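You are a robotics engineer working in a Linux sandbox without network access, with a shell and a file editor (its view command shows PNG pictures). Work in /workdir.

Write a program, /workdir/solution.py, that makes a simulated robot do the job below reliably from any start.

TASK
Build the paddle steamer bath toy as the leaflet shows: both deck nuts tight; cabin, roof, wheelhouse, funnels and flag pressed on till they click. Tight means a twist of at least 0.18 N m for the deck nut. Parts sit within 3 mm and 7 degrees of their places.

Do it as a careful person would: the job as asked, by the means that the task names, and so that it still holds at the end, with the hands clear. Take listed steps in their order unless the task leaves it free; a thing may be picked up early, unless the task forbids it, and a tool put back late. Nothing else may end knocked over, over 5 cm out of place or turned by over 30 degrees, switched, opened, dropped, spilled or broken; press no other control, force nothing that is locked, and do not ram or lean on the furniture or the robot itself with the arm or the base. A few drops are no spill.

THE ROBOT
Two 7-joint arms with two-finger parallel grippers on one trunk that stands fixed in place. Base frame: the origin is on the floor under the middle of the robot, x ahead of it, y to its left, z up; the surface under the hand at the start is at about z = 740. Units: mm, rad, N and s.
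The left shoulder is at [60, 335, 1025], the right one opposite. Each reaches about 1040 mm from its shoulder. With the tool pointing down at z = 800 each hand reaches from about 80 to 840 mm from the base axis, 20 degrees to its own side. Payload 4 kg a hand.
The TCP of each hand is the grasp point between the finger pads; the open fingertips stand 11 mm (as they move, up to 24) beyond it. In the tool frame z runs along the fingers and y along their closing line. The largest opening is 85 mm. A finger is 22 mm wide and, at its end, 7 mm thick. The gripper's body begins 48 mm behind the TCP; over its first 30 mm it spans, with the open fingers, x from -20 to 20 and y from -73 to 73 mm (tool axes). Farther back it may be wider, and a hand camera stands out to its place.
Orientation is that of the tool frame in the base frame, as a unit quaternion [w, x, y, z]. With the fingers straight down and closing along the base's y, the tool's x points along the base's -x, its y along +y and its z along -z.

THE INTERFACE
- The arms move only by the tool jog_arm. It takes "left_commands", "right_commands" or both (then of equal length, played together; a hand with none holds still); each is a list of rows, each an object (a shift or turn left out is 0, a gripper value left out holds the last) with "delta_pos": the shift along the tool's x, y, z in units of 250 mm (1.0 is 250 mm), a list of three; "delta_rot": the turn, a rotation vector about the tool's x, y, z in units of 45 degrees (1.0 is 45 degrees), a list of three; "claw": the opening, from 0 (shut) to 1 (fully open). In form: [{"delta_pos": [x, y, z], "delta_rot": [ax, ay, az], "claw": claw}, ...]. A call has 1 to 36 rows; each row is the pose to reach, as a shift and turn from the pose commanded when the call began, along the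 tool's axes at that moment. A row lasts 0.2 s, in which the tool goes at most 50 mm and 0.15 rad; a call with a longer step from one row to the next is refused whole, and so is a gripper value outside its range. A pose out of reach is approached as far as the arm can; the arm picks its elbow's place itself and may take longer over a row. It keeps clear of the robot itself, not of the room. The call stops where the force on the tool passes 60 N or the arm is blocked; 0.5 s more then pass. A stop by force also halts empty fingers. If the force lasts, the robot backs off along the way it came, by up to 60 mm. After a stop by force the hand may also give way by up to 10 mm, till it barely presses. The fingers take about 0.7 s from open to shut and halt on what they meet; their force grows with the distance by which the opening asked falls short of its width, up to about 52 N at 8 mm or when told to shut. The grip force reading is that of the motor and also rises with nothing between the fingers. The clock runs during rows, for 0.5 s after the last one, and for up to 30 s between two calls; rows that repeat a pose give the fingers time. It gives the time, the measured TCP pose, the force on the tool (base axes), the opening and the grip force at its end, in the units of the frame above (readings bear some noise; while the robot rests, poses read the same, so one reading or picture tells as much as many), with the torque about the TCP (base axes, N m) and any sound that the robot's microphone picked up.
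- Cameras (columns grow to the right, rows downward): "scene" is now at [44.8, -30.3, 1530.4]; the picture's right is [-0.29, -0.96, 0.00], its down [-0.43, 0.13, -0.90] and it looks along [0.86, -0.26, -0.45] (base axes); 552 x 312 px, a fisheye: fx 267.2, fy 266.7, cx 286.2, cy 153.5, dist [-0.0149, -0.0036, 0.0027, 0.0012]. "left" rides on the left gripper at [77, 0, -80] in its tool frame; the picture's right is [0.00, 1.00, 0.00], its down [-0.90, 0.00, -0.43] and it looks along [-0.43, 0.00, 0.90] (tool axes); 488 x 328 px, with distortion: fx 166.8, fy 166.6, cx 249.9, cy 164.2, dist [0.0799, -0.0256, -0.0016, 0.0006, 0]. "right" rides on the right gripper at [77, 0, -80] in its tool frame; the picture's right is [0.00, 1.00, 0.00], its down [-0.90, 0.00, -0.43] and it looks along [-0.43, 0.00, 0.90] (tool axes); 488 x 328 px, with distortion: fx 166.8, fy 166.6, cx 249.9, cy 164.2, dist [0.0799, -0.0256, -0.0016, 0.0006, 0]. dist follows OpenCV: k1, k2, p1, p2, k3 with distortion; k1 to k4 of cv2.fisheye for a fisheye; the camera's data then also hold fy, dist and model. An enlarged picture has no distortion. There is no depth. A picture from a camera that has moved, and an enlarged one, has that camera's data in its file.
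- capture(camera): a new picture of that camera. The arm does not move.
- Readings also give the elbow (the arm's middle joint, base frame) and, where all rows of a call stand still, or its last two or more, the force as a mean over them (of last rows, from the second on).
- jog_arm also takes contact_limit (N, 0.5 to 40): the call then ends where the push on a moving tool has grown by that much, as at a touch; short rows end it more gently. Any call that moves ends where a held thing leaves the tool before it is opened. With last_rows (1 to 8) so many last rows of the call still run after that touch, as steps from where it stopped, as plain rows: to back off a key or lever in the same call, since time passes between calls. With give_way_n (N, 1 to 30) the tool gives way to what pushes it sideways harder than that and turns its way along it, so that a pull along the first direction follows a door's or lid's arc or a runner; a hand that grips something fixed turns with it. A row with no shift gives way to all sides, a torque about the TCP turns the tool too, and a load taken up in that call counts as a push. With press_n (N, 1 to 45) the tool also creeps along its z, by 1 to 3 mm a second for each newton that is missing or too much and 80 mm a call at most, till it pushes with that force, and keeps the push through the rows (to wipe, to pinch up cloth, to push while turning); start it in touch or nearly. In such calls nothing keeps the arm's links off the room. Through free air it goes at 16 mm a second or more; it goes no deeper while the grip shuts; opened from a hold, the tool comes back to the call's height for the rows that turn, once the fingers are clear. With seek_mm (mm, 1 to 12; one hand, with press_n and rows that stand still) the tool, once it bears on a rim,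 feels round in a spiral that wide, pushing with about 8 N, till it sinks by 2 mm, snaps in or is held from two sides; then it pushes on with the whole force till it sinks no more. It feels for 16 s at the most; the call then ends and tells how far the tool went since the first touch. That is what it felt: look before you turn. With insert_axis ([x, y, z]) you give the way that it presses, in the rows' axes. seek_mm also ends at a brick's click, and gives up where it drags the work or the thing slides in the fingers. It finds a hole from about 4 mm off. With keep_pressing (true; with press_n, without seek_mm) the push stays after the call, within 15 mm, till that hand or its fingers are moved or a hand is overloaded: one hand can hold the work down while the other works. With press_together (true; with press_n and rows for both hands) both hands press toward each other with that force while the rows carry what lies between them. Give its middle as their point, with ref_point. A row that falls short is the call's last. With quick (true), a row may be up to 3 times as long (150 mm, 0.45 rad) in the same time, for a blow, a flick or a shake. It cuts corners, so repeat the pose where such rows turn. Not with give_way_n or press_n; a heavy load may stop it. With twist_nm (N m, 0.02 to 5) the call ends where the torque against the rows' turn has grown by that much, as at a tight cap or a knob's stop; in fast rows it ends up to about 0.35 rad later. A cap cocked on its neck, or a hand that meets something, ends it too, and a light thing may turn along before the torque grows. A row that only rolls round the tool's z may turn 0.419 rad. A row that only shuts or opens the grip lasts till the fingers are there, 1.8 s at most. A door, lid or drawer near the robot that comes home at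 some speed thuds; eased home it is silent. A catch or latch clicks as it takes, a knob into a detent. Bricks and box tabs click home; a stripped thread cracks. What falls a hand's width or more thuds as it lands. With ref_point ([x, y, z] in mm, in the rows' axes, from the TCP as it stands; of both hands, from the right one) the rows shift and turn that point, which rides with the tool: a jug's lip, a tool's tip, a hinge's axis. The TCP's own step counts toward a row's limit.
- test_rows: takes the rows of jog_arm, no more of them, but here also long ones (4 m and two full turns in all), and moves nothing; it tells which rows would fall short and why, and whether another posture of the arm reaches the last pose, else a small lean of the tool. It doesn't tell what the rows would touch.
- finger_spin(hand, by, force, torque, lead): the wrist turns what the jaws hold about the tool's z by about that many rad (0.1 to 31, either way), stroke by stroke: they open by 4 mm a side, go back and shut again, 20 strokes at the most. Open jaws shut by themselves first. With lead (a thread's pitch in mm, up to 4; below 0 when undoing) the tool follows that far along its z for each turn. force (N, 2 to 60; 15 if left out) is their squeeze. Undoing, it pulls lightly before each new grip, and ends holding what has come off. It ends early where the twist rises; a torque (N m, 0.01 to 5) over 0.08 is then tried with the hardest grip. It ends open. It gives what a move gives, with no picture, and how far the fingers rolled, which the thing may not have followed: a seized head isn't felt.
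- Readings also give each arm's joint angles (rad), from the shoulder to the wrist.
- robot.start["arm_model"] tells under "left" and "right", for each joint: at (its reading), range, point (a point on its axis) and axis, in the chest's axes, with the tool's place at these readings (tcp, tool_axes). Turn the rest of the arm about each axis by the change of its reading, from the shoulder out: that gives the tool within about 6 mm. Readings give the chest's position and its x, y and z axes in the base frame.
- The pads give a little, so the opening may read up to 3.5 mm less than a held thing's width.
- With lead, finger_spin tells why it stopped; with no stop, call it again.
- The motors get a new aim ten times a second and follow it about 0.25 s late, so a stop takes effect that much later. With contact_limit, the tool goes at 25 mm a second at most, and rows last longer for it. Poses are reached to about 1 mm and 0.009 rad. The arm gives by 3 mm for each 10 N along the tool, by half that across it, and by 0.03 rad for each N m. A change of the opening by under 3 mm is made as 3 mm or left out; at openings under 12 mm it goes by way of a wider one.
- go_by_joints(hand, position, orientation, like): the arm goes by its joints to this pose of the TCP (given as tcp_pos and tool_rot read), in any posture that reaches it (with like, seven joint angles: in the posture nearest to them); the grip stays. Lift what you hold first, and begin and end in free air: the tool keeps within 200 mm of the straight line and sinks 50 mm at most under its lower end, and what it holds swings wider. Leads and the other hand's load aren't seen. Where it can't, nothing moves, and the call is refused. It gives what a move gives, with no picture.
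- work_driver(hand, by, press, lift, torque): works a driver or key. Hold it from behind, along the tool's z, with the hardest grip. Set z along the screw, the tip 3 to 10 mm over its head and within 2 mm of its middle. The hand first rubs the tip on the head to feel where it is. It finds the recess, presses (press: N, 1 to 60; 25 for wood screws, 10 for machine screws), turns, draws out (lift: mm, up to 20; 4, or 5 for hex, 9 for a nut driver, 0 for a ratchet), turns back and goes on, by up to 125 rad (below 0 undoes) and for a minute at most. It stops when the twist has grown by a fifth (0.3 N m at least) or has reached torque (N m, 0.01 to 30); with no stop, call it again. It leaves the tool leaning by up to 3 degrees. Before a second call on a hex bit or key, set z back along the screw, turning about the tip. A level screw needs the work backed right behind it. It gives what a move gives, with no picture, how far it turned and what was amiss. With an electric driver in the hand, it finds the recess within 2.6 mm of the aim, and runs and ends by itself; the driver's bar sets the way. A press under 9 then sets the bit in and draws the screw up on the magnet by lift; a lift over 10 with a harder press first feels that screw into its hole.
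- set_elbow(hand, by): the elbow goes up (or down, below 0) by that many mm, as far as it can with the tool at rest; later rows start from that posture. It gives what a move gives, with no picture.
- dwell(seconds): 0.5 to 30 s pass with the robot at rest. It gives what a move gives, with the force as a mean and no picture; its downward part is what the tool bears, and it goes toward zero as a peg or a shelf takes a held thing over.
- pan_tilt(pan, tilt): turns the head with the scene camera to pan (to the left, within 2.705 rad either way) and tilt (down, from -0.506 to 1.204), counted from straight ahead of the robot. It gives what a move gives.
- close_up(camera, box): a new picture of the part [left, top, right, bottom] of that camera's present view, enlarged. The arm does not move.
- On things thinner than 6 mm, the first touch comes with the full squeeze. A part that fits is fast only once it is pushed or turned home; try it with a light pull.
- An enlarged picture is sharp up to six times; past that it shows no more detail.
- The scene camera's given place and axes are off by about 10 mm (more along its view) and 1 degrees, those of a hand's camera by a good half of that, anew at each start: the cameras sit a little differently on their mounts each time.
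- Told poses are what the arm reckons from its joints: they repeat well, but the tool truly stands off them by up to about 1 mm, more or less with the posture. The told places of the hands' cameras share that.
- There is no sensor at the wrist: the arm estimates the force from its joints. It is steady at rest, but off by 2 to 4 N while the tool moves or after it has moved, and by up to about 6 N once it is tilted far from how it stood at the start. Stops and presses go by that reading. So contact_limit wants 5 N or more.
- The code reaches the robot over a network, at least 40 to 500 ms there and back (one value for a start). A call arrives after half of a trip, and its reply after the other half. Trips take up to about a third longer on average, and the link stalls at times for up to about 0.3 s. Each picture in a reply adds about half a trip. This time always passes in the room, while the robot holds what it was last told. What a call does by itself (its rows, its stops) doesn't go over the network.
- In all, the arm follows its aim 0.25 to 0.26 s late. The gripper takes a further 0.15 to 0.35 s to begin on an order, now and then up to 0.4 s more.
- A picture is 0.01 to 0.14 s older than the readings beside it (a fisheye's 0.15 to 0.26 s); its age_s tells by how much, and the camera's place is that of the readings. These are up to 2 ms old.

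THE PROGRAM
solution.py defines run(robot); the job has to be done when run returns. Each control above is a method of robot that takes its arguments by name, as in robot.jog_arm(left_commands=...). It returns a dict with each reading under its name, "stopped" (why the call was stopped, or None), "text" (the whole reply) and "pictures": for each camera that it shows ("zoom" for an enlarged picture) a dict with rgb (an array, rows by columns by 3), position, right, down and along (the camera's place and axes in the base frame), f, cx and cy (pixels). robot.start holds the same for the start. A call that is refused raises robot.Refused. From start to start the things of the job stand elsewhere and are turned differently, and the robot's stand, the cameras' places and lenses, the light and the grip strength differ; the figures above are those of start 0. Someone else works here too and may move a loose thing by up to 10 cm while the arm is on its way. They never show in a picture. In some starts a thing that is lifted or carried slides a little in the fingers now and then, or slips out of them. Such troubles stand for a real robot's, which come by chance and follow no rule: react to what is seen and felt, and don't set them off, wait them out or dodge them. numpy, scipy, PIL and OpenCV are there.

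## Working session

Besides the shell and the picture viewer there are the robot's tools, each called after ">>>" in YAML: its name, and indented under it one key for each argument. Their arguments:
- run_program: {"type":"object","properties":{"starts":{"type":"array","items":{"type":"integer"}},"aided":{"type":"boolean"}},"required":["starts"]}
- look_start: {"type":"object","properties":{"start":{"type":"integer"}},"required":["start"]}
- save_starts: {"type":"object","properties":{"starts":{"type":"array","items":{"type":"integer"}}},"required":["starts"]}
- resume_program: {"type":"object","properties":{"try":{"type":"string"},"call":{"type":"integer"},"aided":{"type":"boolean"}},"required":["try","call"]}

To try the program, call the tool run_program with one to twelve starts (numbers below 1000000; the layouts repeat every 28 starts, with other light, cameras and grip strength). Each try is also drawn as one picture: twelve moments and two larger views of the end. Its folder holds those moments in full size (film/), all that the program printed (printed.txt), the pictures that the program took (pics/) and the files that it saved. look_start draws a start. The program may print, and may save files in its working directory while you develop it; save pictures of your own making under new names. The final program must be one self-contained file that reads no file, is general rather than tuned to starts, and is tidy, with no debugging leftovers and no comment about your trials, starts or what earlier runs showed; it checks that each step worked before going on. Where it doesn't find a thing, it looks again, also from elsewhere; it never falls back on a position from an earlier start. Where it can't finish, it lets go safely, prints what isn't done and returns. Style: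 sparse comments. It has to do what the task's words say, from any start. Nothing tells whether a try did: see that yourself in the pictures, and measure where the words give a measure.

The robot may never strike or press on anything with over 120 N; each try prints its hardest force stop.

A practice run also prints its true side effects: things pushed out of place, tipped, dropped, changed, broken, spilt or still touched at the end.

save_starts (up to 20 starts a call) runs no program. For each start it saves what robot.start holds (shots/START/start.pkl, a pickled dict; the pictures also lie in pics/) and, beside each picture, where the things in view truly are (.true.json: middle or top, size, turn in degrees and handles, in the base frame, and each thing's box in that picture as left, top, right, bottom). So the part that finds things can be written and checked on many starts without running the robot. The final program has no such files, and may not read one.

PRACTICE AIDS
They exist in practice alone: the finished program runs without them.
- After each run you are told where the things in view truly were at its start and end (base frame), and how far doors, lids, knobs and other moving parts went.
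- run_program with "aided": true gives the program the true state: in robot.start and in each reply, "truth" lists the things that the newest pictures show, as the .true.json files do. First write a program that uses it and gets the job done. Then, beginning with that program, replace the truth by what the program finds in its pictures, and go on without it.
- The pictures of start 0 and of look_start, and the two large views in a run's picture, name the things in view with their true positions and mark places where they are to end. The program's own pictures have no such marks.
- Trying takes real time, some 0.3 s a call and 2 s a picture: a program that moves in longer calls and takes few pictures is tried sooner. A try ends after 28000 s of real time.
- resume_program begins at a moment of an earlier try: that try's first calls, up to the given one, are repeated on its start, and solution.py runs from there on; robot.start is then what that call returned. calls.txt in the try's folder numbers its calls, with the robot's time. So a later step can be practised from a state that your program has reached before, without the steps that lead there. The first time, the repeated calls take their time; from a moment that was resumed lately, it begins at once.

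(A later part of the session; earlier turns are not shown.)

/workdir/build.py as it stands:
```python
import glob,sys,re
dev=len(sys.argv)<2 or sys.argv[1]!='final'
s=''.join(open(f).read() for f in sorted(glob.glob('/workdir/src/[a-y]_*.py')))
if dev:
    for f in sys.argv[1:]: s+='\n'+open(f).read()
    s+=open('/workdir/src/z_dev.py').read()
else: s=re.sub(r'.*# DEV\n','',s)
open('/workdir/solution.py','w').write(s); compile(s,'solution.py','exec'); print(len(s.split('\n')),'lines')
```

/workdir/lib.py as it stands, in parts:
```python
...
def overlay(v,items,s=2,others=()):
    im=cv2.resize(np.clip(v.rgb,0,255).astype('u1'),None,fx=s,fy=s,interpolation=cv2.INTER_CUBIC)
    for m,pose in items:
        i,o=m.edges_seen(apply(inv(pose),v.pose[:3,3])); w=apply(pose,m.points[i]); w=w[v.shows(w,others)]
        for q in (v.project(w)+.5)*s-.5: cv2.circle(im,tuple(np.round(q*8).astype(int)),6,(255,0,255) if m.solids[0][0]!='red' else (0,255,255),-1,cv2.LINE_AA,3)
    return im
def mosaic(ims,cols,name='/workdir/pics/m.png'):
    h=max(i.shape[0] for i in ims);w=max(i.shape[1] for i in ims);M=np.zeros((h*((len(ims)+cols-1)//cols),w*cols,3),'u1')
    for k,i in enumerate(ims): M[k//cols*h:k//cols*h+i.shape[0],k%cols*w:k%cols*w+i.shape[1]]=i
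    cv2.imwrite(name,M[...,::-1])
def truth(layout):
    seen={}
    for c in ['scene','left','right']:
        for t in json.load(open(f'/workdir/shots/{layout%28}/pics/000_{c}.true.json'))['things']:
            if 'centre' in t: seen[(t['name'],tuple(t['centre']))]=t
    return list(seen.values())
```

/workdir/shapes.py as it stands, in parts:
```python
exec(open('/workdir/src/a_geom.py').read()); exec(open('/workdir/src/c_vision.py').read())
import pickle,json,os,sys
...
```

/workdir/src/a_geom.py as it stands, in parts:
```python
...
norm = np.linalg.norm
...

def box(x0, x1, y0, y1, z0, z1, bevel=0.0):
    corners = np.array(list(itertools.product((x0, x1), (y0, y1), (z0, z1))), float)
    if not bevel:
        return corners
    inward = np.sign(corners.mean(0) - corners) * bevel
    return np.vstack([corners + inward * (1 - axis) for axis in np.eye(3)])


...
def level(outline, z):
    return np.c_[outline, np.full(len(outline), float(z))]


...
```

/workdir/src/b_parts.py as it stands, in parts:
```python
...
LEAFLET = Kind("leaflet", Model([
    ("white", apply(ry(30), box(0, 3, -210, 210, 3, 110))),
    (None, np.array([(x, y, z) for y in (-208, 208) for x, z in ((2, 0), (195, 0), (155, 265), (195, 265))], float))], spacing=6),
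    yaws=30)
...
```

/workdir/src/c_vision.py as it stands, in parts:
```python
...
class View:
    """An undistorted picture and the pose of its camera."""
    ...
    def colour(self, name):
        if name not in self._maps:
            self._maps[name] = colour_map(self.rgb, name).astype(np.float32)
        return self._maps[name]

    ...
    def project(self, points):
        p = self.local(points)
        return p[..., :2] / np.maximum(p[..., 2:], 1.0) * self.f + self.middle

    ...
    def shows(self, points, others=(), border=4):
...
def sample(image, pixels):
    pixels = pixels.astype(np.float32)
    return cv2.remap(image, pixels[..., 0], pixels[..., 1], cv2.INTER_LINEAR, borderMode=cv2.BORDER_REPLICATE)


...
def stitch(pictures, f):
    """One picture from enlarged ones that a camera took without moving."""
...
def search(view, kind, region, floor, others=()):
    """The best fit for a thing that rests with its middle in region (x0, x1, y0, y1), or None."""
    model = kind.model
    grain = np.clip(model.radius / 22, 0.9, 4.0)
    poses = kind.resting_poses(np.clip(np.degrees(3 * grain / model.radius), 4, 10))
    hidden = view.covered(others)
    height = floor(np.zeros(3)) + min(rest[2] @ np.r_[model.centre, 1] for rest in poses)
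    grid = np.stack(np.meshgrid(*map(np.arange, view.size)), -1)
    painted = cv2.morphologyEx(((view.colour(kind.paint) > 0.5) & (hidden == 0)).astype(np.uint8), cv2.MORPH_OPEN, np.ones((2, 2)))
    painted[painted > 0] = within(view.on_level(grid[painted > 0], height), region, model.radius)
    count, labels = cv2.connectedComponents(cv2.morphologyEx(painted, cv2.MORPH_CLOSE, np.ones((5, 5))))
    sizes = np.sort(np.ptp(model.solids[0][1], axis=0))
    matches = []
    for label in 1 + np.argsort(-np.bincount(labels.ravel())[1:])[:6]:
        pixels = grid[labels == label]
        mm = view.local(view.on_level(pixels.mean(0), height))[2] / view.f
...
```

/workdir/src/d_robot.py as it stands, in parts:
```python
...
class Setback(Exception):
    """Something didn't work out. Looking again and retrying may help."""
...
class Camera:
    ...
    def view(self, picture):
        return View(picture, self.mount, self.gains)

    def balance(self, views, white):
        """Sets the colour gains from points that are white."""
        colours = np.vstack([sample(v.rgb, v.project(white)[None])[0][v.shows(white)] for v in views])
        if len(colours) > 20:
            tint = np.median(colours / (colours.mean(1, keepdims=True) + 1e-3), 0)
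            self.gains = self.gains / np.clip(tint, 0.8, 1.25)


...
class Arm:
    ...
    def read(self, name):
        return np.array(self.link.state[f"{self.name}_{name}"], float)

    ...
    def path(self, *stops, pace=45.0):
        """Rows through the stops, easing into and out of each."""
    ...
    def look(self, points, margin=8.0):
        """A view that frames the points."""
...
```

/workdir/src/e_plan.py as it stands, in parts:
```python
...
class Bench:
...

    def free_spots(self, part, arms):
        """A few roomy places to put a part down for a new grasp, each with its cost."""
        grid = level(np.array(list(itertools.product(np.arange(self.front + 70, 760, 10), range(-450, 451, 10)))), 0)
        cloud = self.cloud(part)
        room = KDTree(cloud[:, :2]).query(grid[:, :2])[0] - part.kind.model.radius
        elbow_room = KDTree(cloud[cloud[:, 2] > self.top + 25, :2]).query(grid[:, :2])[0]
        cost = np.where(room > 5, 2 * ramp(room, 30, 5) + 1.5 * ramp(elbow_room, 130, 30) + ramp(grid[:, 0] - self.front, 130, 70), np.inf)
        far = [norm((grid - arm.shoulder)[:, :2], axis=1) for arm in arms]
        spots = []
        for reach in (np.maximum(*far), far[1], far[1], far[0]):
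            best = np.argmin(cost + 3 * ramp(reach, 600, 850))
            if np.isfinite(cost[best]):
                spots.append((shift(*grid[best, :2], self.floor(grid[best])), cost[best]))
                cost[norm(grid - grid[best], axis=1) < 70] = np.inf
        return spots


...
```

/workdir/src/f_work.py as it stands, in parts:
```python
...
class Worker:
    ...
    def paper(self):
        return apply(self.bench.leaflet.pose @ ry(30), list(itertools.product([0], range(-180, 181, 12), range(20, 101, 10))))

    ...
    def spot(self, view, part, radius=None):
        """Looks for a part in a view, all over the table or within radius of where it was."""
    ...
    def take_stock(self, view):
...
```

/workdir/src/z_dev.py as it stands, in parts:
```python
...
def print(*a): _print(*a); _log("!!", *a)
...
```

```bash
cd /workdir && cat src/f_work.py src/g_build.py src/z_dev.py exp/e1.py lib.py t_survey.py
```

```text
# ---------------------------------------------------------------- looking and carrying

GOOD_FIT = 0.4


class Worker:
    def __init__(self, robot):
        self.link = Link(robot)
        self.arms = [Arm(self.link, "left"), Arm(self.link, "right")]
        self.head = Camera(self.link, "scene")
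        self.bench = Bench()

    def get_ready(self):
        bench = self.bench
        self.link("pan_tilt", pan=0.0, tilt=0.83)
        for arm in self.arms:
            arm.swing_to(arm.parking)
        picture = self.panorama()
        for _ in range(2):
            self.spot(self.head.view(picture), bench.leaflet)
            self.head.balance([self.head.view(picture)], self.paper())
        view = self.head.view(picture)
        if not self.spot(view, bench.boat):
            raise Setback("the hull is not in sight")
        seen = Fit(HULL.model, bench.boat.pose, [view], (10, 10, 25, 1.5, 1.5, 1.5), 10, pivot=view.pose).pose
        for arm in self.arms[::-1]:
            self.calibrate(arm)
        guess = shift(*apply(seen, HULL.model.centre) - bench.boat.centre) @ bench.boat.pose
        turn = np.cross(*unit(view.local(np.array([bench.boat.centre, apply(guess, HULL.model.centre)]))))
        guess = view.pose @ twist(np.r_[0, 0, 0, turn]) @ inv(view.pose) @ bench.boat.pose
        seen = Fit(HULL.model, guess, [view], (10, 10, 25, 1, 1, 1.5), 10, pivot=view.pose).pose
        self.head.mount = inv(view.told) @ bench.boat.pose @ inv(seen) @ view.pose
        note("head", self.head.mount, self.head.gains)  # DEV
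        self.take_stock(self.head.view(picture))

    def panorama(self):
        lens = self.head.lens
        return stitch([self.head.picture(np.array([lens["cx"] + aside, lens["cy"]]), np.array([60, 60])) for aside in (0, -108, 108)], 1150)

    def paper(self):
        return apply(self.bench.leaflet.pose @ ry(30), list(itertools.product([0], range(-180, 181, 12), range(20, 101, 10))))

    def calibrate(self, arm):
        """Finds how the hand's camera sits on its mount by viewing the hull from three sides."""
        bench, boat = self.bench, self.bench.boat
        facing = shift(*boat.centre) @ rz(heading(boat.centre - arm.shoulder))
        sights = []
        for spin in (80, 0, -80):
            self.travel(arm, facing @ shift(-95 + abs(spin) / 2, 0, 130) @ ry(-18) @ rz(spin * arm.side) @ rx(180))
            if not spin:
                arm.camera.balance([arm.look(self.paper())], self.paper())
            view = arm.look(boat.corners, 20 if sights else 45)
            if self.spot(view, boat, 150):
                fit = Fit(HULL.model, boat.pose, [view], (10, 10, 25, 2, 2, 2), 14, pivot=view.pose)
                sights.append((view.told, inv(view.pose) @ fit.pose))
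        corners = box(-140, 140, -45, 45, 0, 60)

        def misfit(v):
            hull = apply(shift(*v[6:9]) @ rz(v[9]), corners)
            errors = [apply(told @ twist(v) @ seen, corners) - hull for told, seen in sights]
            return np.r_[np.ravel(errors) / 2, v[:6] / [8, 8, 15, 0.02, 0.02, 0.02], v[8] - bench.top]

        v = least_squares(misfit, np.r_[np.zeros(6), boat.pose[:3, 3], heading(boat.pose[:3, 0])], x_scale="jac").x
        arm.camera.mount, boat.pose = twist(v), shift(*v[6:9]) @ rz(v[9])
        note("mount", arm.name, arm.camera.mount, boat.pose, "rms", 2 * np.sqrt(np.mean(misfit(v)[:-7] ** 2)), arm.camera.gains)  # DEV

    def spot(self, view, part, radius=None):
        """Looks for a part in a view, all over the table or within radius of where it was."""
        bench = self.bench
        region = np.array([bench.front, 1080, -680, 680])
        if radius:
            region = np.repeat(part.centre[:2], 2) + [-radius, radius] * 2
        fit = search(view, part.kind, region, bench.floor if part in bench.loose else lambda _: bench.top, bench.things(part))
        note("spot", part.kind.name, *([fit.score, fit.share, fit.pose] if fit else []))  # DEV
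        if fit and fit.score * ramp(fit.share, 0, 0.6) > (GOOD_FIT if part in bench.loose else 0.2):
            part.pose = fit.pose if part.pose is None else part.kind.nearest(fit.pose, part.pose)
            return True
        return False

    def take_stock(self, view):
        bench = self.bench
        strip = level(np.array(list(itertools.product(range(420, 620, 2), range(-400, 401, 40)))), bench.top)
        wood = np.median(sample(view.colour("cream"), view.project(strip).reshape(100, -1, 2)), 1) > 0.5
        if wood.any():
            bench.front = 410.0 + 2 * np.nonzero(wood)[0].max()
        for part in bench.loose:
            part.pose = None
        for part in [bench.leaflet, *bench.trays, *bench.loose]:
            self.spot(view, part)

    def inspect(self, arm, part):
        """Measures a part and what lies around it from close by."""
        bench = self.bench
        view = arm.look(part.corners, 45)
        for other in [*bench.trays, *bench.loose]:
            if other is not part and other.pose is not None and view.shows(apply(other.pose, other.kind.model.points)).mean() > 0.08:
                fit = Fit(other.kind.model, other.pose, [view], (3, 3, 0.3, 0.1, 0.1, 2), 5, bench.things(other))
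                if fit.score > 0.5 and (fit.share > 0.4 or other in bench.trays):
                    other.pose = fit.pose
        if not self.spot(view, part, 40):
            return None
        self.refine(part, [view])
        return view

    def refine(self, part, views):
        """Fits a part both as lying flat and as leaning on something, and keeps what fits clearly better."""
        model, others = part.kind.model, self.bench.things(part)
        flat = Fit(model, part.kind.settled(part.pose, self.bench.floor(part.centre)), views, (4, 4, 0.8, 0.2, 0.2, 5), 3, others)
        leaning = Fit(model, part.pose, views, (4, 4, 2, 8, 8, 5), 3, others)
        fit = leaning if leaning.score > flat.score + 0.1 else flat
        part.pose = fit.pose
        note("refine", part.kind.name, flat.score, flat.pose, leaning.score, leaning.pose)  # DEV
        return fit.score

    def in_the_clear(self, arm, tool, cloud):
        bodies = [(gripper(int(np.clip(arm.opening, 0, WIDE_OPEN))), tool)]
        if arm.part:
            bodies.append((arm.part.kind.model, tool @ arm.hold))
        return all(apply(pose, model.corners)[:, 2].min() > self.bench.top + 45 and model.clearance(pose, cloud, 15) >= 15
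                   for model, pose in bodies)

    def route(self, arm, start, goal):
        """Stops that lead over everything on the table."""
        cloud = self.bench.cloud(arm.part)
        cloud = cloud[cloud[:, 2] > self.bench.top + 28]
        for height in min(start[2, 3], goal[2, 3]) + np.arange(0, 260, 20):
            stops = [arm.within_reach(shift(z=max(0, height - end[2, 3])) @ end) for end in (start, goal)]
            if all(self.in_the_clear(arm, pose, cloud) for pose in arm.path(*stops, pace=25)):
                break
        return [*stops, goal]

    def travel(self, arm, goal):
        for other in self.arms:
            if other is not arm and goal is not arm.parking:
                self.park(other)
        if norm((goal - arm.tool)[:3, 3]) < 15 and turn_between(goal, arm.tool) < 12:
            return arm.glide(goal)
        stops = self.route(arm, arm.tool, goal)
        if not arm.can_follow(arm.path(arm.tool, *stops)):
            arm.glide(*self.route(arm, arm.tool, arm.drawn_back(arm.tool)))
            arm.swing_to(arm.drawn_back(goal))
            stops = self.route(arm, arm.tool, goal)
        arm.glide(*stops, pace=35 if arm.part else 45)
        if norm((goal - arm.tool)[:3, 3]) > 8 or turn_between(goal, arm.tool) > 4:
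            raise Setback(f"the {arm.name} arm fell short")

    def park(self, arm):
        if norm((arm.tool - arm.parking)[:3, 3]) > 30:
            self.travel(arm, arm.parking)

    def pick(self, part, targets):
        """Lifts a part with a grasp that suits one of the targets, or a stop on the way. Returns the move and which it is."""
        view = None
        for _ in range(5):
            move, final = Planner(self.bench, self.arms, part).towards(targets)
            arm, hover = move.arm, shift(z=HOVER) @ part.pose @ move.grasp.tool
            note("plan", part.kind.name, arm.name, final, move.cost, move.opening, move.release, arm._chart(hover), arm._chart(move.target @ move.grasp.tool))  # DEV
            if view and norm((hover - arm.tool)[:3, 3]) < 15 and turn_between(hover, arm.tool) < 12:
                break
            self.travel(arm, hover)
            view = self.inspect(arm, part)
            if not view:
                raise Setback(f"the {part.kind.name} is not where it was")
        drift = arm.tool @ inv(view.tool)
        arm.glide(drift @ shift(z=-15) @ hover, opening=move.opening)
        arm.feel([0, 0, 15 - HOVER], 7)
        close = arm.look(part.corners)
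        self.refine(part, [view, close])
        note("off", inv(close.tool) @ part.pose @ move.grasp.tool)  # DEV
        arm.grip(0)
        slip = untwist(inv(close.tool) @ part.pose @ move.grasp.tool)
        arm.part, arm.hold = part, twist(slip * [1, 0, 1, 0, 1, 0]) @ inv(move.grasp.tool)
        arm.rise(HOVER)
        return move, final

    def weigh_up(self, arm, views):
        """Measures how the part sits in the fingers."""
        tool, model = views[0].tool, arm.part.kind.model
        fit = Fit(model, tool @ arm.hold, views, (1, 1, 0.5, 0.3, 0.5, 0.3), 3, self.bench.things(arm.part), tool @ shift(z=15))
        note("hold", fit.score, fit.share, fit.change)  # DEV
        arm.hold, arm.part.pose = inv(tool) @ fit.pose, fit.pose

    def let_go(self, arm, opening):
        arm.part.pose = arm.tool @ arm.hold
        arm.grip(opening)
        arm.part = arm.hold = None
        arm.rise(HOVER)
        arm.grip(WIDE_OPEN)

    def put_down(self, move):
        arm, part = move.arm, move.arm.part
        self.travel(arm, shift(z=HOVER) @ move.target @ move.grasp.tool)
        self.weigh_up(arm, [arm.look(apply(arm.tool @ arm.hold, part.kind.model.corners))])
        arm.glide(shift(z=10) @ move.target @ inv(arm.hold), pace=20)
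        arm.feel([0, 0, -12], 6)
        self.let_go(arm, move.release)
        if not self.inspect(arm, part):
            raise Setback(f"the {part.kind.name} didn't stay where it was put")


# ---------------------------------------------------------------- building

class Builder(Worker):
    def berth_hull(self):
        move, _ = self.pick(self.bench.boat, self.bench.berths(*self.arms))
        self.put_down(move)

    def place_now(self, step, views):
        """Measures the boat, then the part that takes the new one, and returns the new one's place."""
        bench = self.bench
        others = bench.things(bench.boat)
        fit = Fit(bench.boat.kind.model, bench.boat.pose, views, (4, 4, 1.5, 0.3, 0.3, 2), 4, others)
        note("boat", fit.score, fit.share, fit.change, fit.pose)  # DEV
        bench.boat.pose = fit.pose
        others += [(kind.model, fit.pose @ place) for kind, place in bench.built if kind is not step.host]
        host = fit.pose @ bench.place_of(step.host)
        tilt = 1.5 if step.host is MAST else 0.05
        fit = Fit(step.host.model, host, views, (0.3, 0.3, 0.1, tilt, tilt, 0.3), 3, others, host)
        note("host", fit.score, fit.share, fit.change)  # DEV
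        return fit.pose @ inv(bench.place_of(step.host)) @ step.place

    def line_up(self, arm, step, turn):
        part, gap = arm.part, 3
        for _ in range(4):
            part.pose = arm.tool @ arm.hold
            boat = apply(self.bench.boat.pose, self.bench.boat.kind.model.points)
            near = boat[norm(boat[:, :2] - part.centre[:2], axis=1) < 75]
            views = [arm.look(np.vstack([part.corners, part.corners - [0, 0, 12]])), arm.look(near)]
            self.weigh_up(arm, views[:1])
            goal = part.kind.matched(self.place_now(step, views) @ turn, part.pose)
            goal = shift(z=step.entry + gap) @ goal
            error = apply(goal, part.kind.model.corners) - part.corners
            note("error", error.mean(0), np.abs(error).max(0))  # DEV
            if norm(error.mean(0)[:2]) < 0.25 and abs(error.mean(0)[2]) < 2:
                break
            tool = goal @ inv(part.pose) @ arm.tool
            arm.glide(shift(z=12) @ tool, tool, pace=6)
        return step.entry + gap - error.mean(0)[2]

    def install(self, step):
        bench = self.bench
        part = next(p for p in bench.loose if p.kind is step.kind)
        while True:
            seat = bench.boat.pose @ step.place
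            move, final = self.pick(part, [(seat @ rz(a), 2 * bool(a) + abs(a) / 180) for a in range(-step.swing, step.swing + 1, 15)])
            if final:
                break
            self.put_down(move)
        arm = move.arm
        self.travel(arm, shift(z=step.entry + 25) @ move.target @ inv(arm.hold))
        depth = self.line_up(arm, step, inv(seat) @ move.target)
        left = depth - arm.feel([0, 0, -depth - 2], 8)
        note("LEFT", step.kind.name, left)  # DEV
        axis = (-arm.tool[2, :3]).tolist()
        if left > step.entry - 2 and step.fastening != "screw":
            arm.jog([arm.tool] * 3, press_n=10, seek_mm=3, insert_axis=axis)
        if step.fastening == "click":
            arm.jog([arm.tool] * 10, press_n=45, insert_axis=axis)
        if step.fastening == "screw":
            self.link("finger_spin", hand=arm.name, by=25, force=30, torque=0.22, lead=3)
        self.let_go(arm, move.release)
        views = [arm.look(part.corners, 40)]
        seat = self.place_now(step, views)
        fit = Fit(part.kind.model, part.pose, views, (1, 1, 3, 1, 1, 5), 4, bench.things(part))
        note("RESULT", step.kind.name, fit.score, fit.share, inv(seat) @ fit.pose)  # DEV
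        bench.attach(part, step.place)


def run(robot):
    builder = Builder(robot)
    builder.get_ready()
    builder.berth_hull()
    for step in STEPS:
        builder.install(step)


import pickle as _pickle, re as _re, traceback as _tb, time as _time, sys as _sys
_LOG = dict(fits=[], n=0, t=0.0, states=[])
_out = open("log.txt", "w"); _print = print
def _log(*a, **k): _print(*a, file=_out, flush=True)
def print(*a): _print(*a); _log("!!", *a)
def _fmt(x):
    if isinstance(x, np.ndarray) and x.shape == (4, 4):
        e = Rotation.from_matrix(x[:3, :3]).as_rotvec(degrees=True) if turn_between(x, np.eye(4)) < 15 else [heading(x[:3, 0]), lean(x), heading(x[:3, 2])]
        return "<%.1f %.1f %.1f %s %.1f %.1f %.1f>" % (*x[:3, 3], "r" if turn_between(x, np.eye(4)) < 15 else "h", *e)
    if isinstance(x, (np.ndarray, list, tuple)): return "[" + " ".join(_fmt(v) for v in x) + "]"
    if isinstance(x, (float, np.floating)): return "%.2f" % x if abs(x) < 20 else "%.1f" % x
    return str(x)
def note(*a): _log("#", *map(_fmt, a), flush=True)
_call = Link.__call__
def _dev_call(self, control, **a):
    r = _call(self, control, **a); _LOG["calls"] = _LOG.get("calls", 0) + 1
    if control == "close_up":
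        r["pictures"]["zoom"]["index"] = _LOG["n"]; _LOG["n"] += 1; return r
    h = a.get("hand") or ("left" if "left_commands" in a else "right")
    text = " | ".join(l for l in r["text"].split("\n") if l.strip() and not _re.match(r"(time|left_|right_|chest|head pan|truth)", l))
    if control == "test_rows":
        if "fall short" in text: _log("   test", text[:400])
        return r
    _log("   c%d t%.0f" % (_LOG["calls"], r["time"]), control[:6], h[0], _fmt([f"{k}={_fmt(v)}" for k, v in a.items() if "commands" not in k and k not in ("hand", "position", "orientation", "like")]),
          _fmt(r[h + "_tcp_pos"]), "F", r[h + "_wrist_force"], "Tz", r[h + "_ft_torque"][2], "o", r[h + "_opening"], r[h + "_gripper_force"], "q", np.round(r[h + "_joint angles"], 1).tolist(), text[:420], flush=True)
    return r
Link.__call__ = _dev_call
_view = View.__init__
def _dev_view(self, picture, mount=np.eye(4), gains=1.0):
    _view(self, picture, mount, gains); self.src = (picture.get("index"), mount, gains)
View.__init__ = _dev_view
_fit = Fit.__init__
def _dev_fit(self, model, guess, views, slack, reach=6.0, others=(), pivot=None):
    _fit(self, model, guess, views, slack, reach, others, pivot)
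    _LOG["fits"].append(dict(by=_sys._getframe(1).f_code.co_name, call=_LOG.get("calls"), model=model.__dict__, guess=guess, slack=slack, reach=reach, pivot=pivot, pose=self.pose, score=self.score, share=self.share,
                             others=[(m.__dict__, p) for m, p in others], views=[(*v.src, [(m.__dict__, p) for m, p in v.blockers]) for v in views]))
Fit.__init__ = _dev_fit
_run = run
def run(robot):
    try: _run(robot)
    except Exception: _log(_tb.format_exc()); raise
    finally:
        _pickle.dump(_LOG, open("log.pkl", "wb")); _log("cpu", round(_time.process_time()))
def run(robot):
    builder = Builder(robot)
    builder.get_ready()
    builder.berth_hull()
    for step in STEPS[:4]:
        builder.install(step)
import glob,pickle,json,sys,time,os
os.environ['OPENBLAS_NUM_THREADS']='1'
for _f in sorted(glob.glob('/workdir/src/[a-y]_*.py')): exec(compile(open(_f).read(),_f,'exec'))
np.set_printoptions(precision=2,suppress=True,linewidth=200)
def overlay(v,items,s=2,others=()):
    im=cv2.resize(np.clip(v.rgb,0,255).astype('u1'),None,fx=s,fy=s,interpolation=cv2.INTER_CUBIC)
    for m,pose in items:
        i,o=m.edges_seen(apply(inv(pose),v.pose[:3,3])); w=apply(pose,m.points[i]); w=w[v.shows(w,others)]
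        for q in (v.project(w)+.5)*s-.5: cv2.circle(im,tuple(np.round(q*8).astype(int)),6,(255,0,255) if m.solids[0][0]!='red' else (0,255,255),-1,cv2.LINE_AA,3)
    return im
def mosaic(ims,cols,name='/workdir/pics/m.png'):
    h=max(i.shape[0] for i in ims);w=max(i.shape[1] for i in ims);M=np.zeros((h*((len(ims)+cols-1)//cols),w*cols,3),'u1')
    for k,i in enumerate(ims): M[k//cols*h:k//cols*h+i.shape[0],k%cols*w:k%cols*w+i.shape[1]]=i
    cv2.imwrite(name,M[...,::-1])
def truth(layout):
    seen={}
    for c in ['scene','left','right']:
        for t in json.load(open(f'/workdir/shots/{layout%28}/pics/000_{c}.true.json'))['things']:
            if 'centre' in t: seen[(t['name'],tuple(t['centre']))]=t
    return list(seen.values())
import time; t0=time.time()
from lib import *
print('import',time.time()-t0)
ims=[]
for run in sys.argv[1:]:
    d=pickle.load(open(run+'/survey.pkl','rb')); T=d['tiles']; v=View(stitch([T[1],T[0],T[2]],1150)); tr=truth(int(run.split('start')[1]))
    floor=lambda p:742.
    others=[];shown=[];out=[]
    for k in [LEAFLET,GREEN_TRAY,GREY_TRAY,HULL,DECK,AXLE,CABIN,ROOF,BALLAST,MAST,WHEELHOUSE,FUNNEL,FUNNEL,NUT,NUT,RUDDER,BASKET,FLAG]:
        t0=time.time(); big=k in(LEAFLET,GREEN_TRAY,GREY_TRAY)
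        f=search(v,k,(500,1080,-680,680),floor,others,[rz(a)@k.rests[0] for a in range(-24,25,3)] if big else None)
        if f is None: out.append(k.name+' NONE'); continue
        c=apply(f.pose,k.model.centre); e=min([c-t['centre'] for t in tr if k.name.split()[-1] == t['name'].split()[-1]],key=norm,default=np.zeros(3))
        out.append(f"{k.name.split()[-1]} {f.score:.2f} ({e[0]:.0f},{e[1]:.0f}) {time.time()-t0:.1f}s")
        shown.append((k.model,f.pose))
        if 'tray' not in k.name: others.append((k.model,f.pose))
    print(run,' | '.join(out)); im=overlay(v,shown,1); h,w=im.shape[:2]; ims.append(im[h//2-270:h//2+270,w//2-830:w//2+830])
mosaic(ims[:3],1)
```

```bash
cd /workdir && ls runs/012_start35 runs/012_start35/pics && cat runs/012_start35/log.txt | head -20 && cat runs/012_start35/pics/*zoom.json | head -50; nproc; free -g
```

```text
runs/012_start35:
calls.txt
film
film.png
log.pkl
pics
printed.txt
solution.py

runs/012_start35/pics:
000_left.json
000_left.png
000_right.json
000_right.png
000_scene.json
000_scene.png
006_zoom.json
006_zoom.png
007_zoom.json
007_zoom.png
008_zoom.json
008_zoom.png
{"position": [33.3, 0.1, 1494.0], "right": [0.0011, -1.0, 0.0], "down": [-0.7389, -0.0008, -0.6738], "along": [0.6738, 0.0007, -0.7389], "f": 1183.8, "cx": 275.8, "cy": 275.8, "age_s": 0.215}{"position": [33.3, 0.1, 1494.0], "right": [0.0011, -1.0, 0.0], "down": [-0.7389, -0.0008, -0.6738], "along": [0.6738, 0.0007, -0.7389], "f": 970.8, "cx": 728.0, "cy": 275.8, "age_s": 0.211}{"position": [33.3, 0.1, 1494.0], "right": [0.0011, -1.0, 0.0], "down": [-0.7389, -0.0008, -0.6738], "along": [0.6738, 0.0007, -0.7389], "f": 970.8, "cx": -176.4, "cy": 275.8, "age_s": 0.187}2
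               total        used        free      shared  buff/cache   available
Mem:               3           0           3           0           0           3
Swap:              0           0           0cat: runs/012_start35/log.txt: No such file or directory
```

```bash
cd /workdir && cat runs/012_start35/printed.txt | head; cat >> lib.py <<'EOF'
def zooms(run):
    out=[]
    for f in sorted(glob.glob(run+'/pics/*_zoom.json')):
        out.append(f)
    return out
def load(f):
    p=json.load(open(f)); p['rgb']=cv2.imread(f[:-5]+'.png')[...,::-1].copy(); return p
def note(*a): pass
EOF
cat > t1.py <<'EOF'
from lib import *
ims=[]
for run in ['runs/012_start35','runs/012_start38']:
    v=View(stitch([load(f) for f in zooms(run)[:3]],1150))
    tr=truth(int(run.split('start')[1]))
    print([t for t in tr if 'leaf' in t['name']])
    f=search(v,LEAFLET,(480,1080,-680,680),lambda p:740.)
    print(f.score,f.share,f.pose)
    t=[t for t in tr if 'leaf' in t['name']]
    im=overlay(v,[(LEAFLET.model,f.pose)],1); print(im.shape)
    w=np.dstack([v.colour('white')*255]*3).astype('u1')
    ims+= [cv2.resize(i,None,fx=.5,fy=.5,interpolation=cv2.INTER_AREA) for i in (im,w)]
mosaic(ims,2)
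EOF
python3 t1.py
```

```text
   c1 t1 pan_ti r [pan=0.00 tilt=0.83] [532.1 -331.6 990.0] F [0.0, 0.0, 0.1] Tz 0.01 o 85.1 0.0 q [-0.6, 0.7, -1.1, 1.5, 0.6, 1.4, 2.6] 
   c2 t10 go_by_ l [] [249.7 520.4 999.8] F [-0.1, -0.7, -0.9] Tz 0.03 o 85.1 0.0 q [-2.2, 0.3, -1.7, 2.0, 0.3, 1.2, -0.1] 
   c3 t19 go_by_ r [] [250.1 -520.0 999.9] F [-1.0, 0.8, 0.3] Tz 0.1 o 85.1 0.1 q [-2.2, 0.3, -1.7, 2.0, 0.3, 1.2, -0.1] 
# spot leaflet 0.18 1.00 <548.2 431.6 740.4 r 0.5 0.3 3.3>
Traceback (most recent call last):
  File "solution.py", line 1380, in run
    try: _run(robot)
         ~~~~^^^^^^^
  File "solution.py", line 1338, in run
    builder.get_ready()
[]
0.18242453 1.0 [[  1.    -0.06   0.   548.15]
 [  0.06   1.    -0.01 431.61]
 [ -0.     0.01   1.   740.37]
 [  0.     0.     0.     1.  ]]
(653, 1725, 3)
[]
0.13996775 1.0 [[  1.     0.02   0.01 428.28]
 [ -0.02   1.     0.01 142.44]
 [ -0.01  -0.01   1.   741.24]
 [  0.     0.     0.     1.  ]]
(653, 1725, 3)
```

View /workdir/pics/m.png

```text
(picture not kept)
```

```bash
cd /workdir && cat >> lib.py <<'EOF'
def pano(run):
    if os.path.exists(run+'/survey.pkl'):
        T=pickle.load(open(run+'/survey.pkl','rb'))['tiles']; return stitch([T[1],T[0],T[2]],1150)
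    return stitch([load(f) for f in zooms(run)[:3]],1150)
EOF
cat > t1.py <<'EOF'
from lib import *
ims=[]
for run in sorted(glob.glob('runs/01[12]_start*')):
    if not os.path.isdir(run): continue
    v=View(pano(run))
    g=level(np.array(list(itertools.product(range(540,860,10),range(-560,561,10)))),740)
    c=sample(v.rgb,v.project(g)[None])[0]
    tint=np.median(c/c.mean(1,keepdims=True),0)
    # brightest least-green in the back middle
    g2=level(np.array(list(itertools.product(range(890,1050,5),range(-100,101,5)))),740)
    c2=sample(v.rgb,v.project(g2)[None])[0]
    t2=np.median(c2/c2.mean(1,keepdims=True),0)
    print(run,np.median(c,0),tint.round(3),np.median(c2,0),t2.round(3),[round(float(x),3) for x in tint/t2])
for k in range(28):
    ims.append(cv2.resize(cv2.imread(f'shots/{k}/pics/000_scene.png')[...,::-1],None,fx=.45,fy=.45,interpolation=cv2.INTER_AREA))
mosaic(ims,7)
EOF
python3 t1.py
```

```text
runs/011_start32 [197.62 189.34 168.4 ] [1.03 1.03 0.93] [247.87 240.81 227.35] [1.04 1.01 0.95] [0.993, 1.026, 0.973]
runs/011_start33 [157.89 147.91 138.43] [1.01 1.04 0.94] [188.15 177.86 162.54] [1.04 1.01 0.94] [0.969, 1.035, 0.994]
runs/011_start34 [178.57 181.45 159.78] [1.01 1.05 0.94] [226.06 218.79 207.34] [1.04 1.01 0.95] [0.973, 1.038, 0.989]
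runs/011_start35 [165.23 159.72 139.12] [1.04 1.05 0.9 ] [217.06 205.39 187.03] [1.07 1.01 0.92] [0.976, 1.04, 0.979]
runs/011_start36 [174.18 173.61 153.72] [1.03 1.05 0.93] [222.84 214.16 201.15] [1.05 1.01 0.94] [0.98, 1.04, 0.979]
runs/011_start37 [172.95 170.81 149.76] [1.03 1.04 0.93] [234.7  228.45 219.51] [1.03 1.   0.96] [0.994, 1.036, 0.964]
runs/011_start56 [153.84 154.89 129.94] [1.04 1.05 0.9 ] [183.55 173.51 156.26] [1.05 1.01 0.93] [0.985, 1.036, 0.967]
runs/011_start57 [168.77 173.21 156.09] [1.   1.04 0.96] [219.7  213.72 201.39] [1.04 1.01 0.95] [0.959, 1.033, 1.004]
runs/011_start58 [174.21 172.48 147.86] [1.04 1.04 0.91] [210.84 198.23 181.63] [1.05 1.01 0.94] [0.991, 1.028, 0.97]
runs/011_start59 [161.64 165.42 151.12] [0.98 1.05 0.97] [211.91 213.22 205.54] [1.01 1.01 0.98] [0.969, 1.035, 0.99]
runs/012_start35 [160.87 155.02 134.52] [1.04 1.05 0.9 ] [213.74 201.77 183.36] [1.07 1.01 0.92] [0.975, 1.043, 0.977]
runs/012_start38 [144.01 140.99 112.85] [1.05 1.06 0.88] [195.04 185.3  165.16] [1.07 1.02 0.91] [0.976, 1.041, 0.966]
```

View /workdir/pics/m.png

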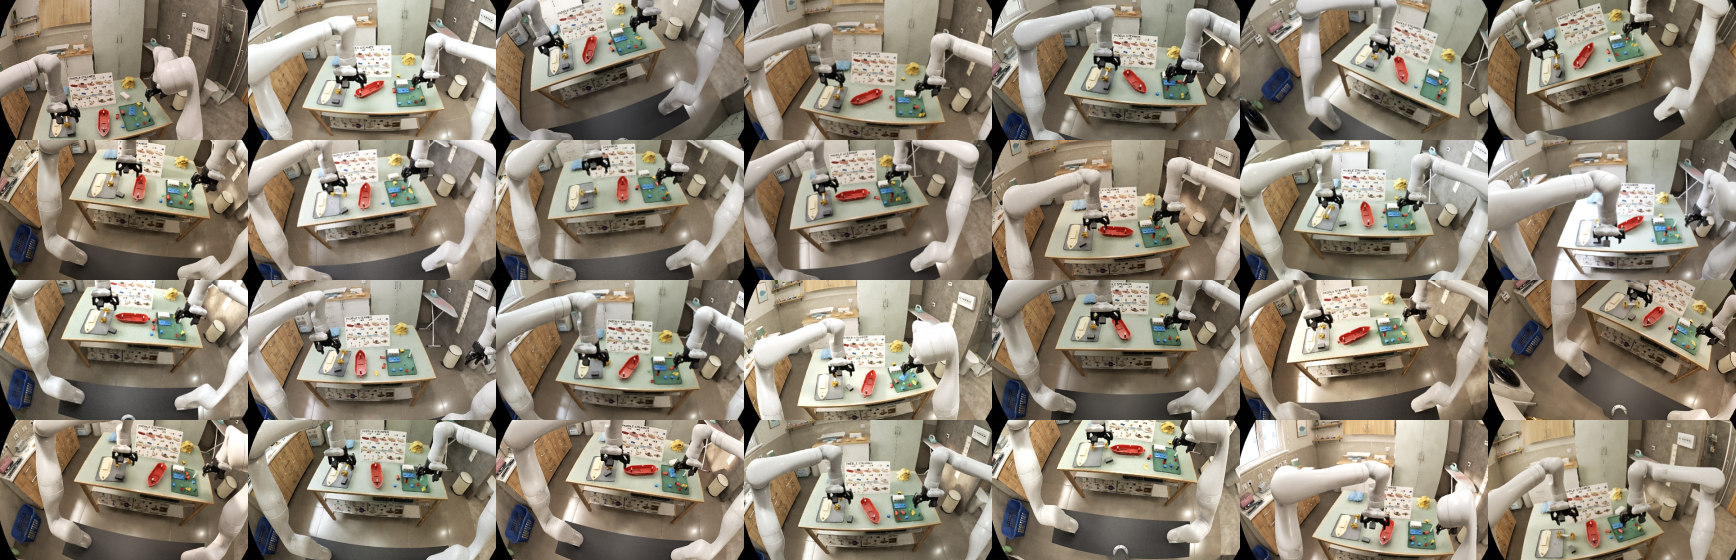

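```bash
cd /workdir && python3 - <<'EOF'
import re
p='src/d_robot.py'; s=open(p).read()
s=s.replace('''    def balance(self, views, white):
        """Sets the colour gains from points that are white."""
        colours = np.vstack([sample(v.rgb, v.project(white)[None])[0][v.shows(white)] for v in views])
        if len(colours) > 20:
            tint = np.median(colours / (colours.mean(1, keepdims=True) + 1e-3), 0)
            self.gains = self.gains / np.clip(tint, 0.8, 1.25)
''','''    def balance(self, view, points, tint=1.0):
        """Sets the colour gains from points that mostly have that tint."""
        colours = sample(view.rgb, view.project(points)[None])[0][view.shows(points)]
        if len(colours) > 20:
            seen = np.median(colours / (colours.mean(1, keepdims=True) + 1e-3), 0)
            self.gains = self.gains * tint / np.clip(seen, 0.8, 1.25)
''')
open(p,'w').write(s)
p='src/f_work.py'; s=open(p).read()
s=s.replace('''        for _ in range(2):
            self.spot(self.head.view(picture), bench.leaflet)
            self.head.balance([self.head.view(picture)], self.paper())
''','''        self.head.balance(self.head.view(picture), grid(range(540, 860, 10), range(-560, 561, 10), [bench.top]), TABLE_TINT)
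        if not self.spot(self.head.view(picture), bench.leaflet):
            raise Setback("the leaflet is not in sight")
        self.head.balance(self.head.view(picture), self.paper())
''')
s=s.replace('arm.camera.balance([arm.look(self.paper())], self.paper())','arm.camera.balance(arm.look(self.paper()), self.paper())')
s=s.replace('GOOD_FIT = 0.4\n','GOOD_FIT = 0.4\nTABLE_TINT = np.array([0.98, 1.04, 0.98])\n')
s=s.replace('list(itertools.product([0], range(-180, 181, 12), range(20, 101, 10)))','grid([0], range(-180, 181, 12), range(20, 101, 10))')
s=s.replace('level(np.array(list(itertools.product(range(420, 620, 2), range(-400, 401, 40)))), bench.top)','grid(range(420, 620, 2), range(-400, 401, 40), [bench.top])')
open(p,'w').write(s)
p='src/a_geom.py'; s=open(p).read()
s=s.replace('''def box(x0, x1, y0, y1, z0, z1, bevel=0.0):
    corners = np.array(list(itertools.product((x0, x1), (y0, y1), (z0, z1))), float)
''','''def grid(*axes):
    return np.array(list(itertools.product(*axes)), float)


def box(x0, x1, y0, y1, z0, z1, bevel=0.0):
    corners = grid((x0, x1), (y0, y1), (z0, z1))
''')
open(p,'w').write(s)
p='src/e_plan.py'; s=open(p).read()
a=s.index('    def free_spots'); b=s.index('Move = ')
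t=s[a:b].replace('grid = level(np.array(list(itertools.product(np.arange(self.front + 70, 760, 10), range(-450, 451, 10)))), 0)','XX').replace('grid','places').replace('XX','places = grid(np.arange(self.front + 70, 760, 10), range(-450, 451, 10), [0])')
open(p,'w').write(s[:a]+t+s[b:])
p='src/c_vision.py'; s=open(p).read()
s=s.replace('grid = np.stack','raster = np.stack').replace('grid[','raster[')
open(p,'w').write(s)
EOF
cat > t_survey.py <<'EOF'
from lib import *
import lib
ims=[]
class R: start=dict(pictures=dict(left=0,right=0,scene=0))
for run in sys.argv[1:]:
    pic=pano(run); w=Worker(R); b=w.bench; tr=truth(int(run.split('start')[1])); out=[]
    def nt(*a):
        if a[0]=='spot': out.append(a[1].split()[-1]+(' %.2f'%a[2] if len(a)>2 else ' NONE'))
    lib.note=nt
    w.head.balance(w.head.view(pic), grid(range(540, 860, 10), range(-560, 561, 10), [b.top]), TABLE_TINT)
    w.spot(w.head.view(pic),b.leaflet); w.head.balance(w.head.view(pic),w.paper()); v=w.head.view(pic)
    w.spot(v,b.boat); w.take_stock(v)
    print(run,b.front,' | '.join(out)); 
    e={p:min([p.centre-t['centre'] for t in tr if p.kind.name.split()[-1]==t['name'].split()[-1]],key=norm,default=None) for p in b.loose if p.pose is not None}
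    m=np.median([x for x in e.values() if x is not None],0)
    print('   far:',[(p.kind.name,(x-m).round()) for p,x in e.items() if x is not None and norm(x-m)>10],'missing',[p.kind.name for p in b.loose if p.pose is None])
    im=overlay(v,[(p.kind.model,p.pose) for p in [b.leaflet,b.boat,*b.trays,*b.loose] if p.pose is not None],1); ims.append(im[50:600,150:1600])
mosaic(ims[:3],1)
EOF
python3 t_survey.py runs/012_start3? runs/011_start3[2346] runs/011_start5?; python3 build.py exp/e1.py
```

```text
1393 linesTraceback (most recent call last):
  File "/workdir/t_survey.py", line 11, in <module>
    w.spot(w.head.view(pic),b.leaflet); w.head.balance(w.head.view(pic),w.paper()); v=w.head.view(pic)
                                                                        ~~~~~~~^^
  File "/workdir/src/f_work.py", line 45, in paper
    return apply(self.bench.leaflet.pose @ ry(30), grid([0], range(-180, 181, 12), range(20, 101, 10)))
                 ~~~~~~~~~~~~~~~~~~~~~~~~^~~~~~~~
ValueError: matmul: Input operand 0 does not have enough dimensions (has 0, gufunc core with signature (n?,k),(k,m?)->(n?,m?) requires 1)
```

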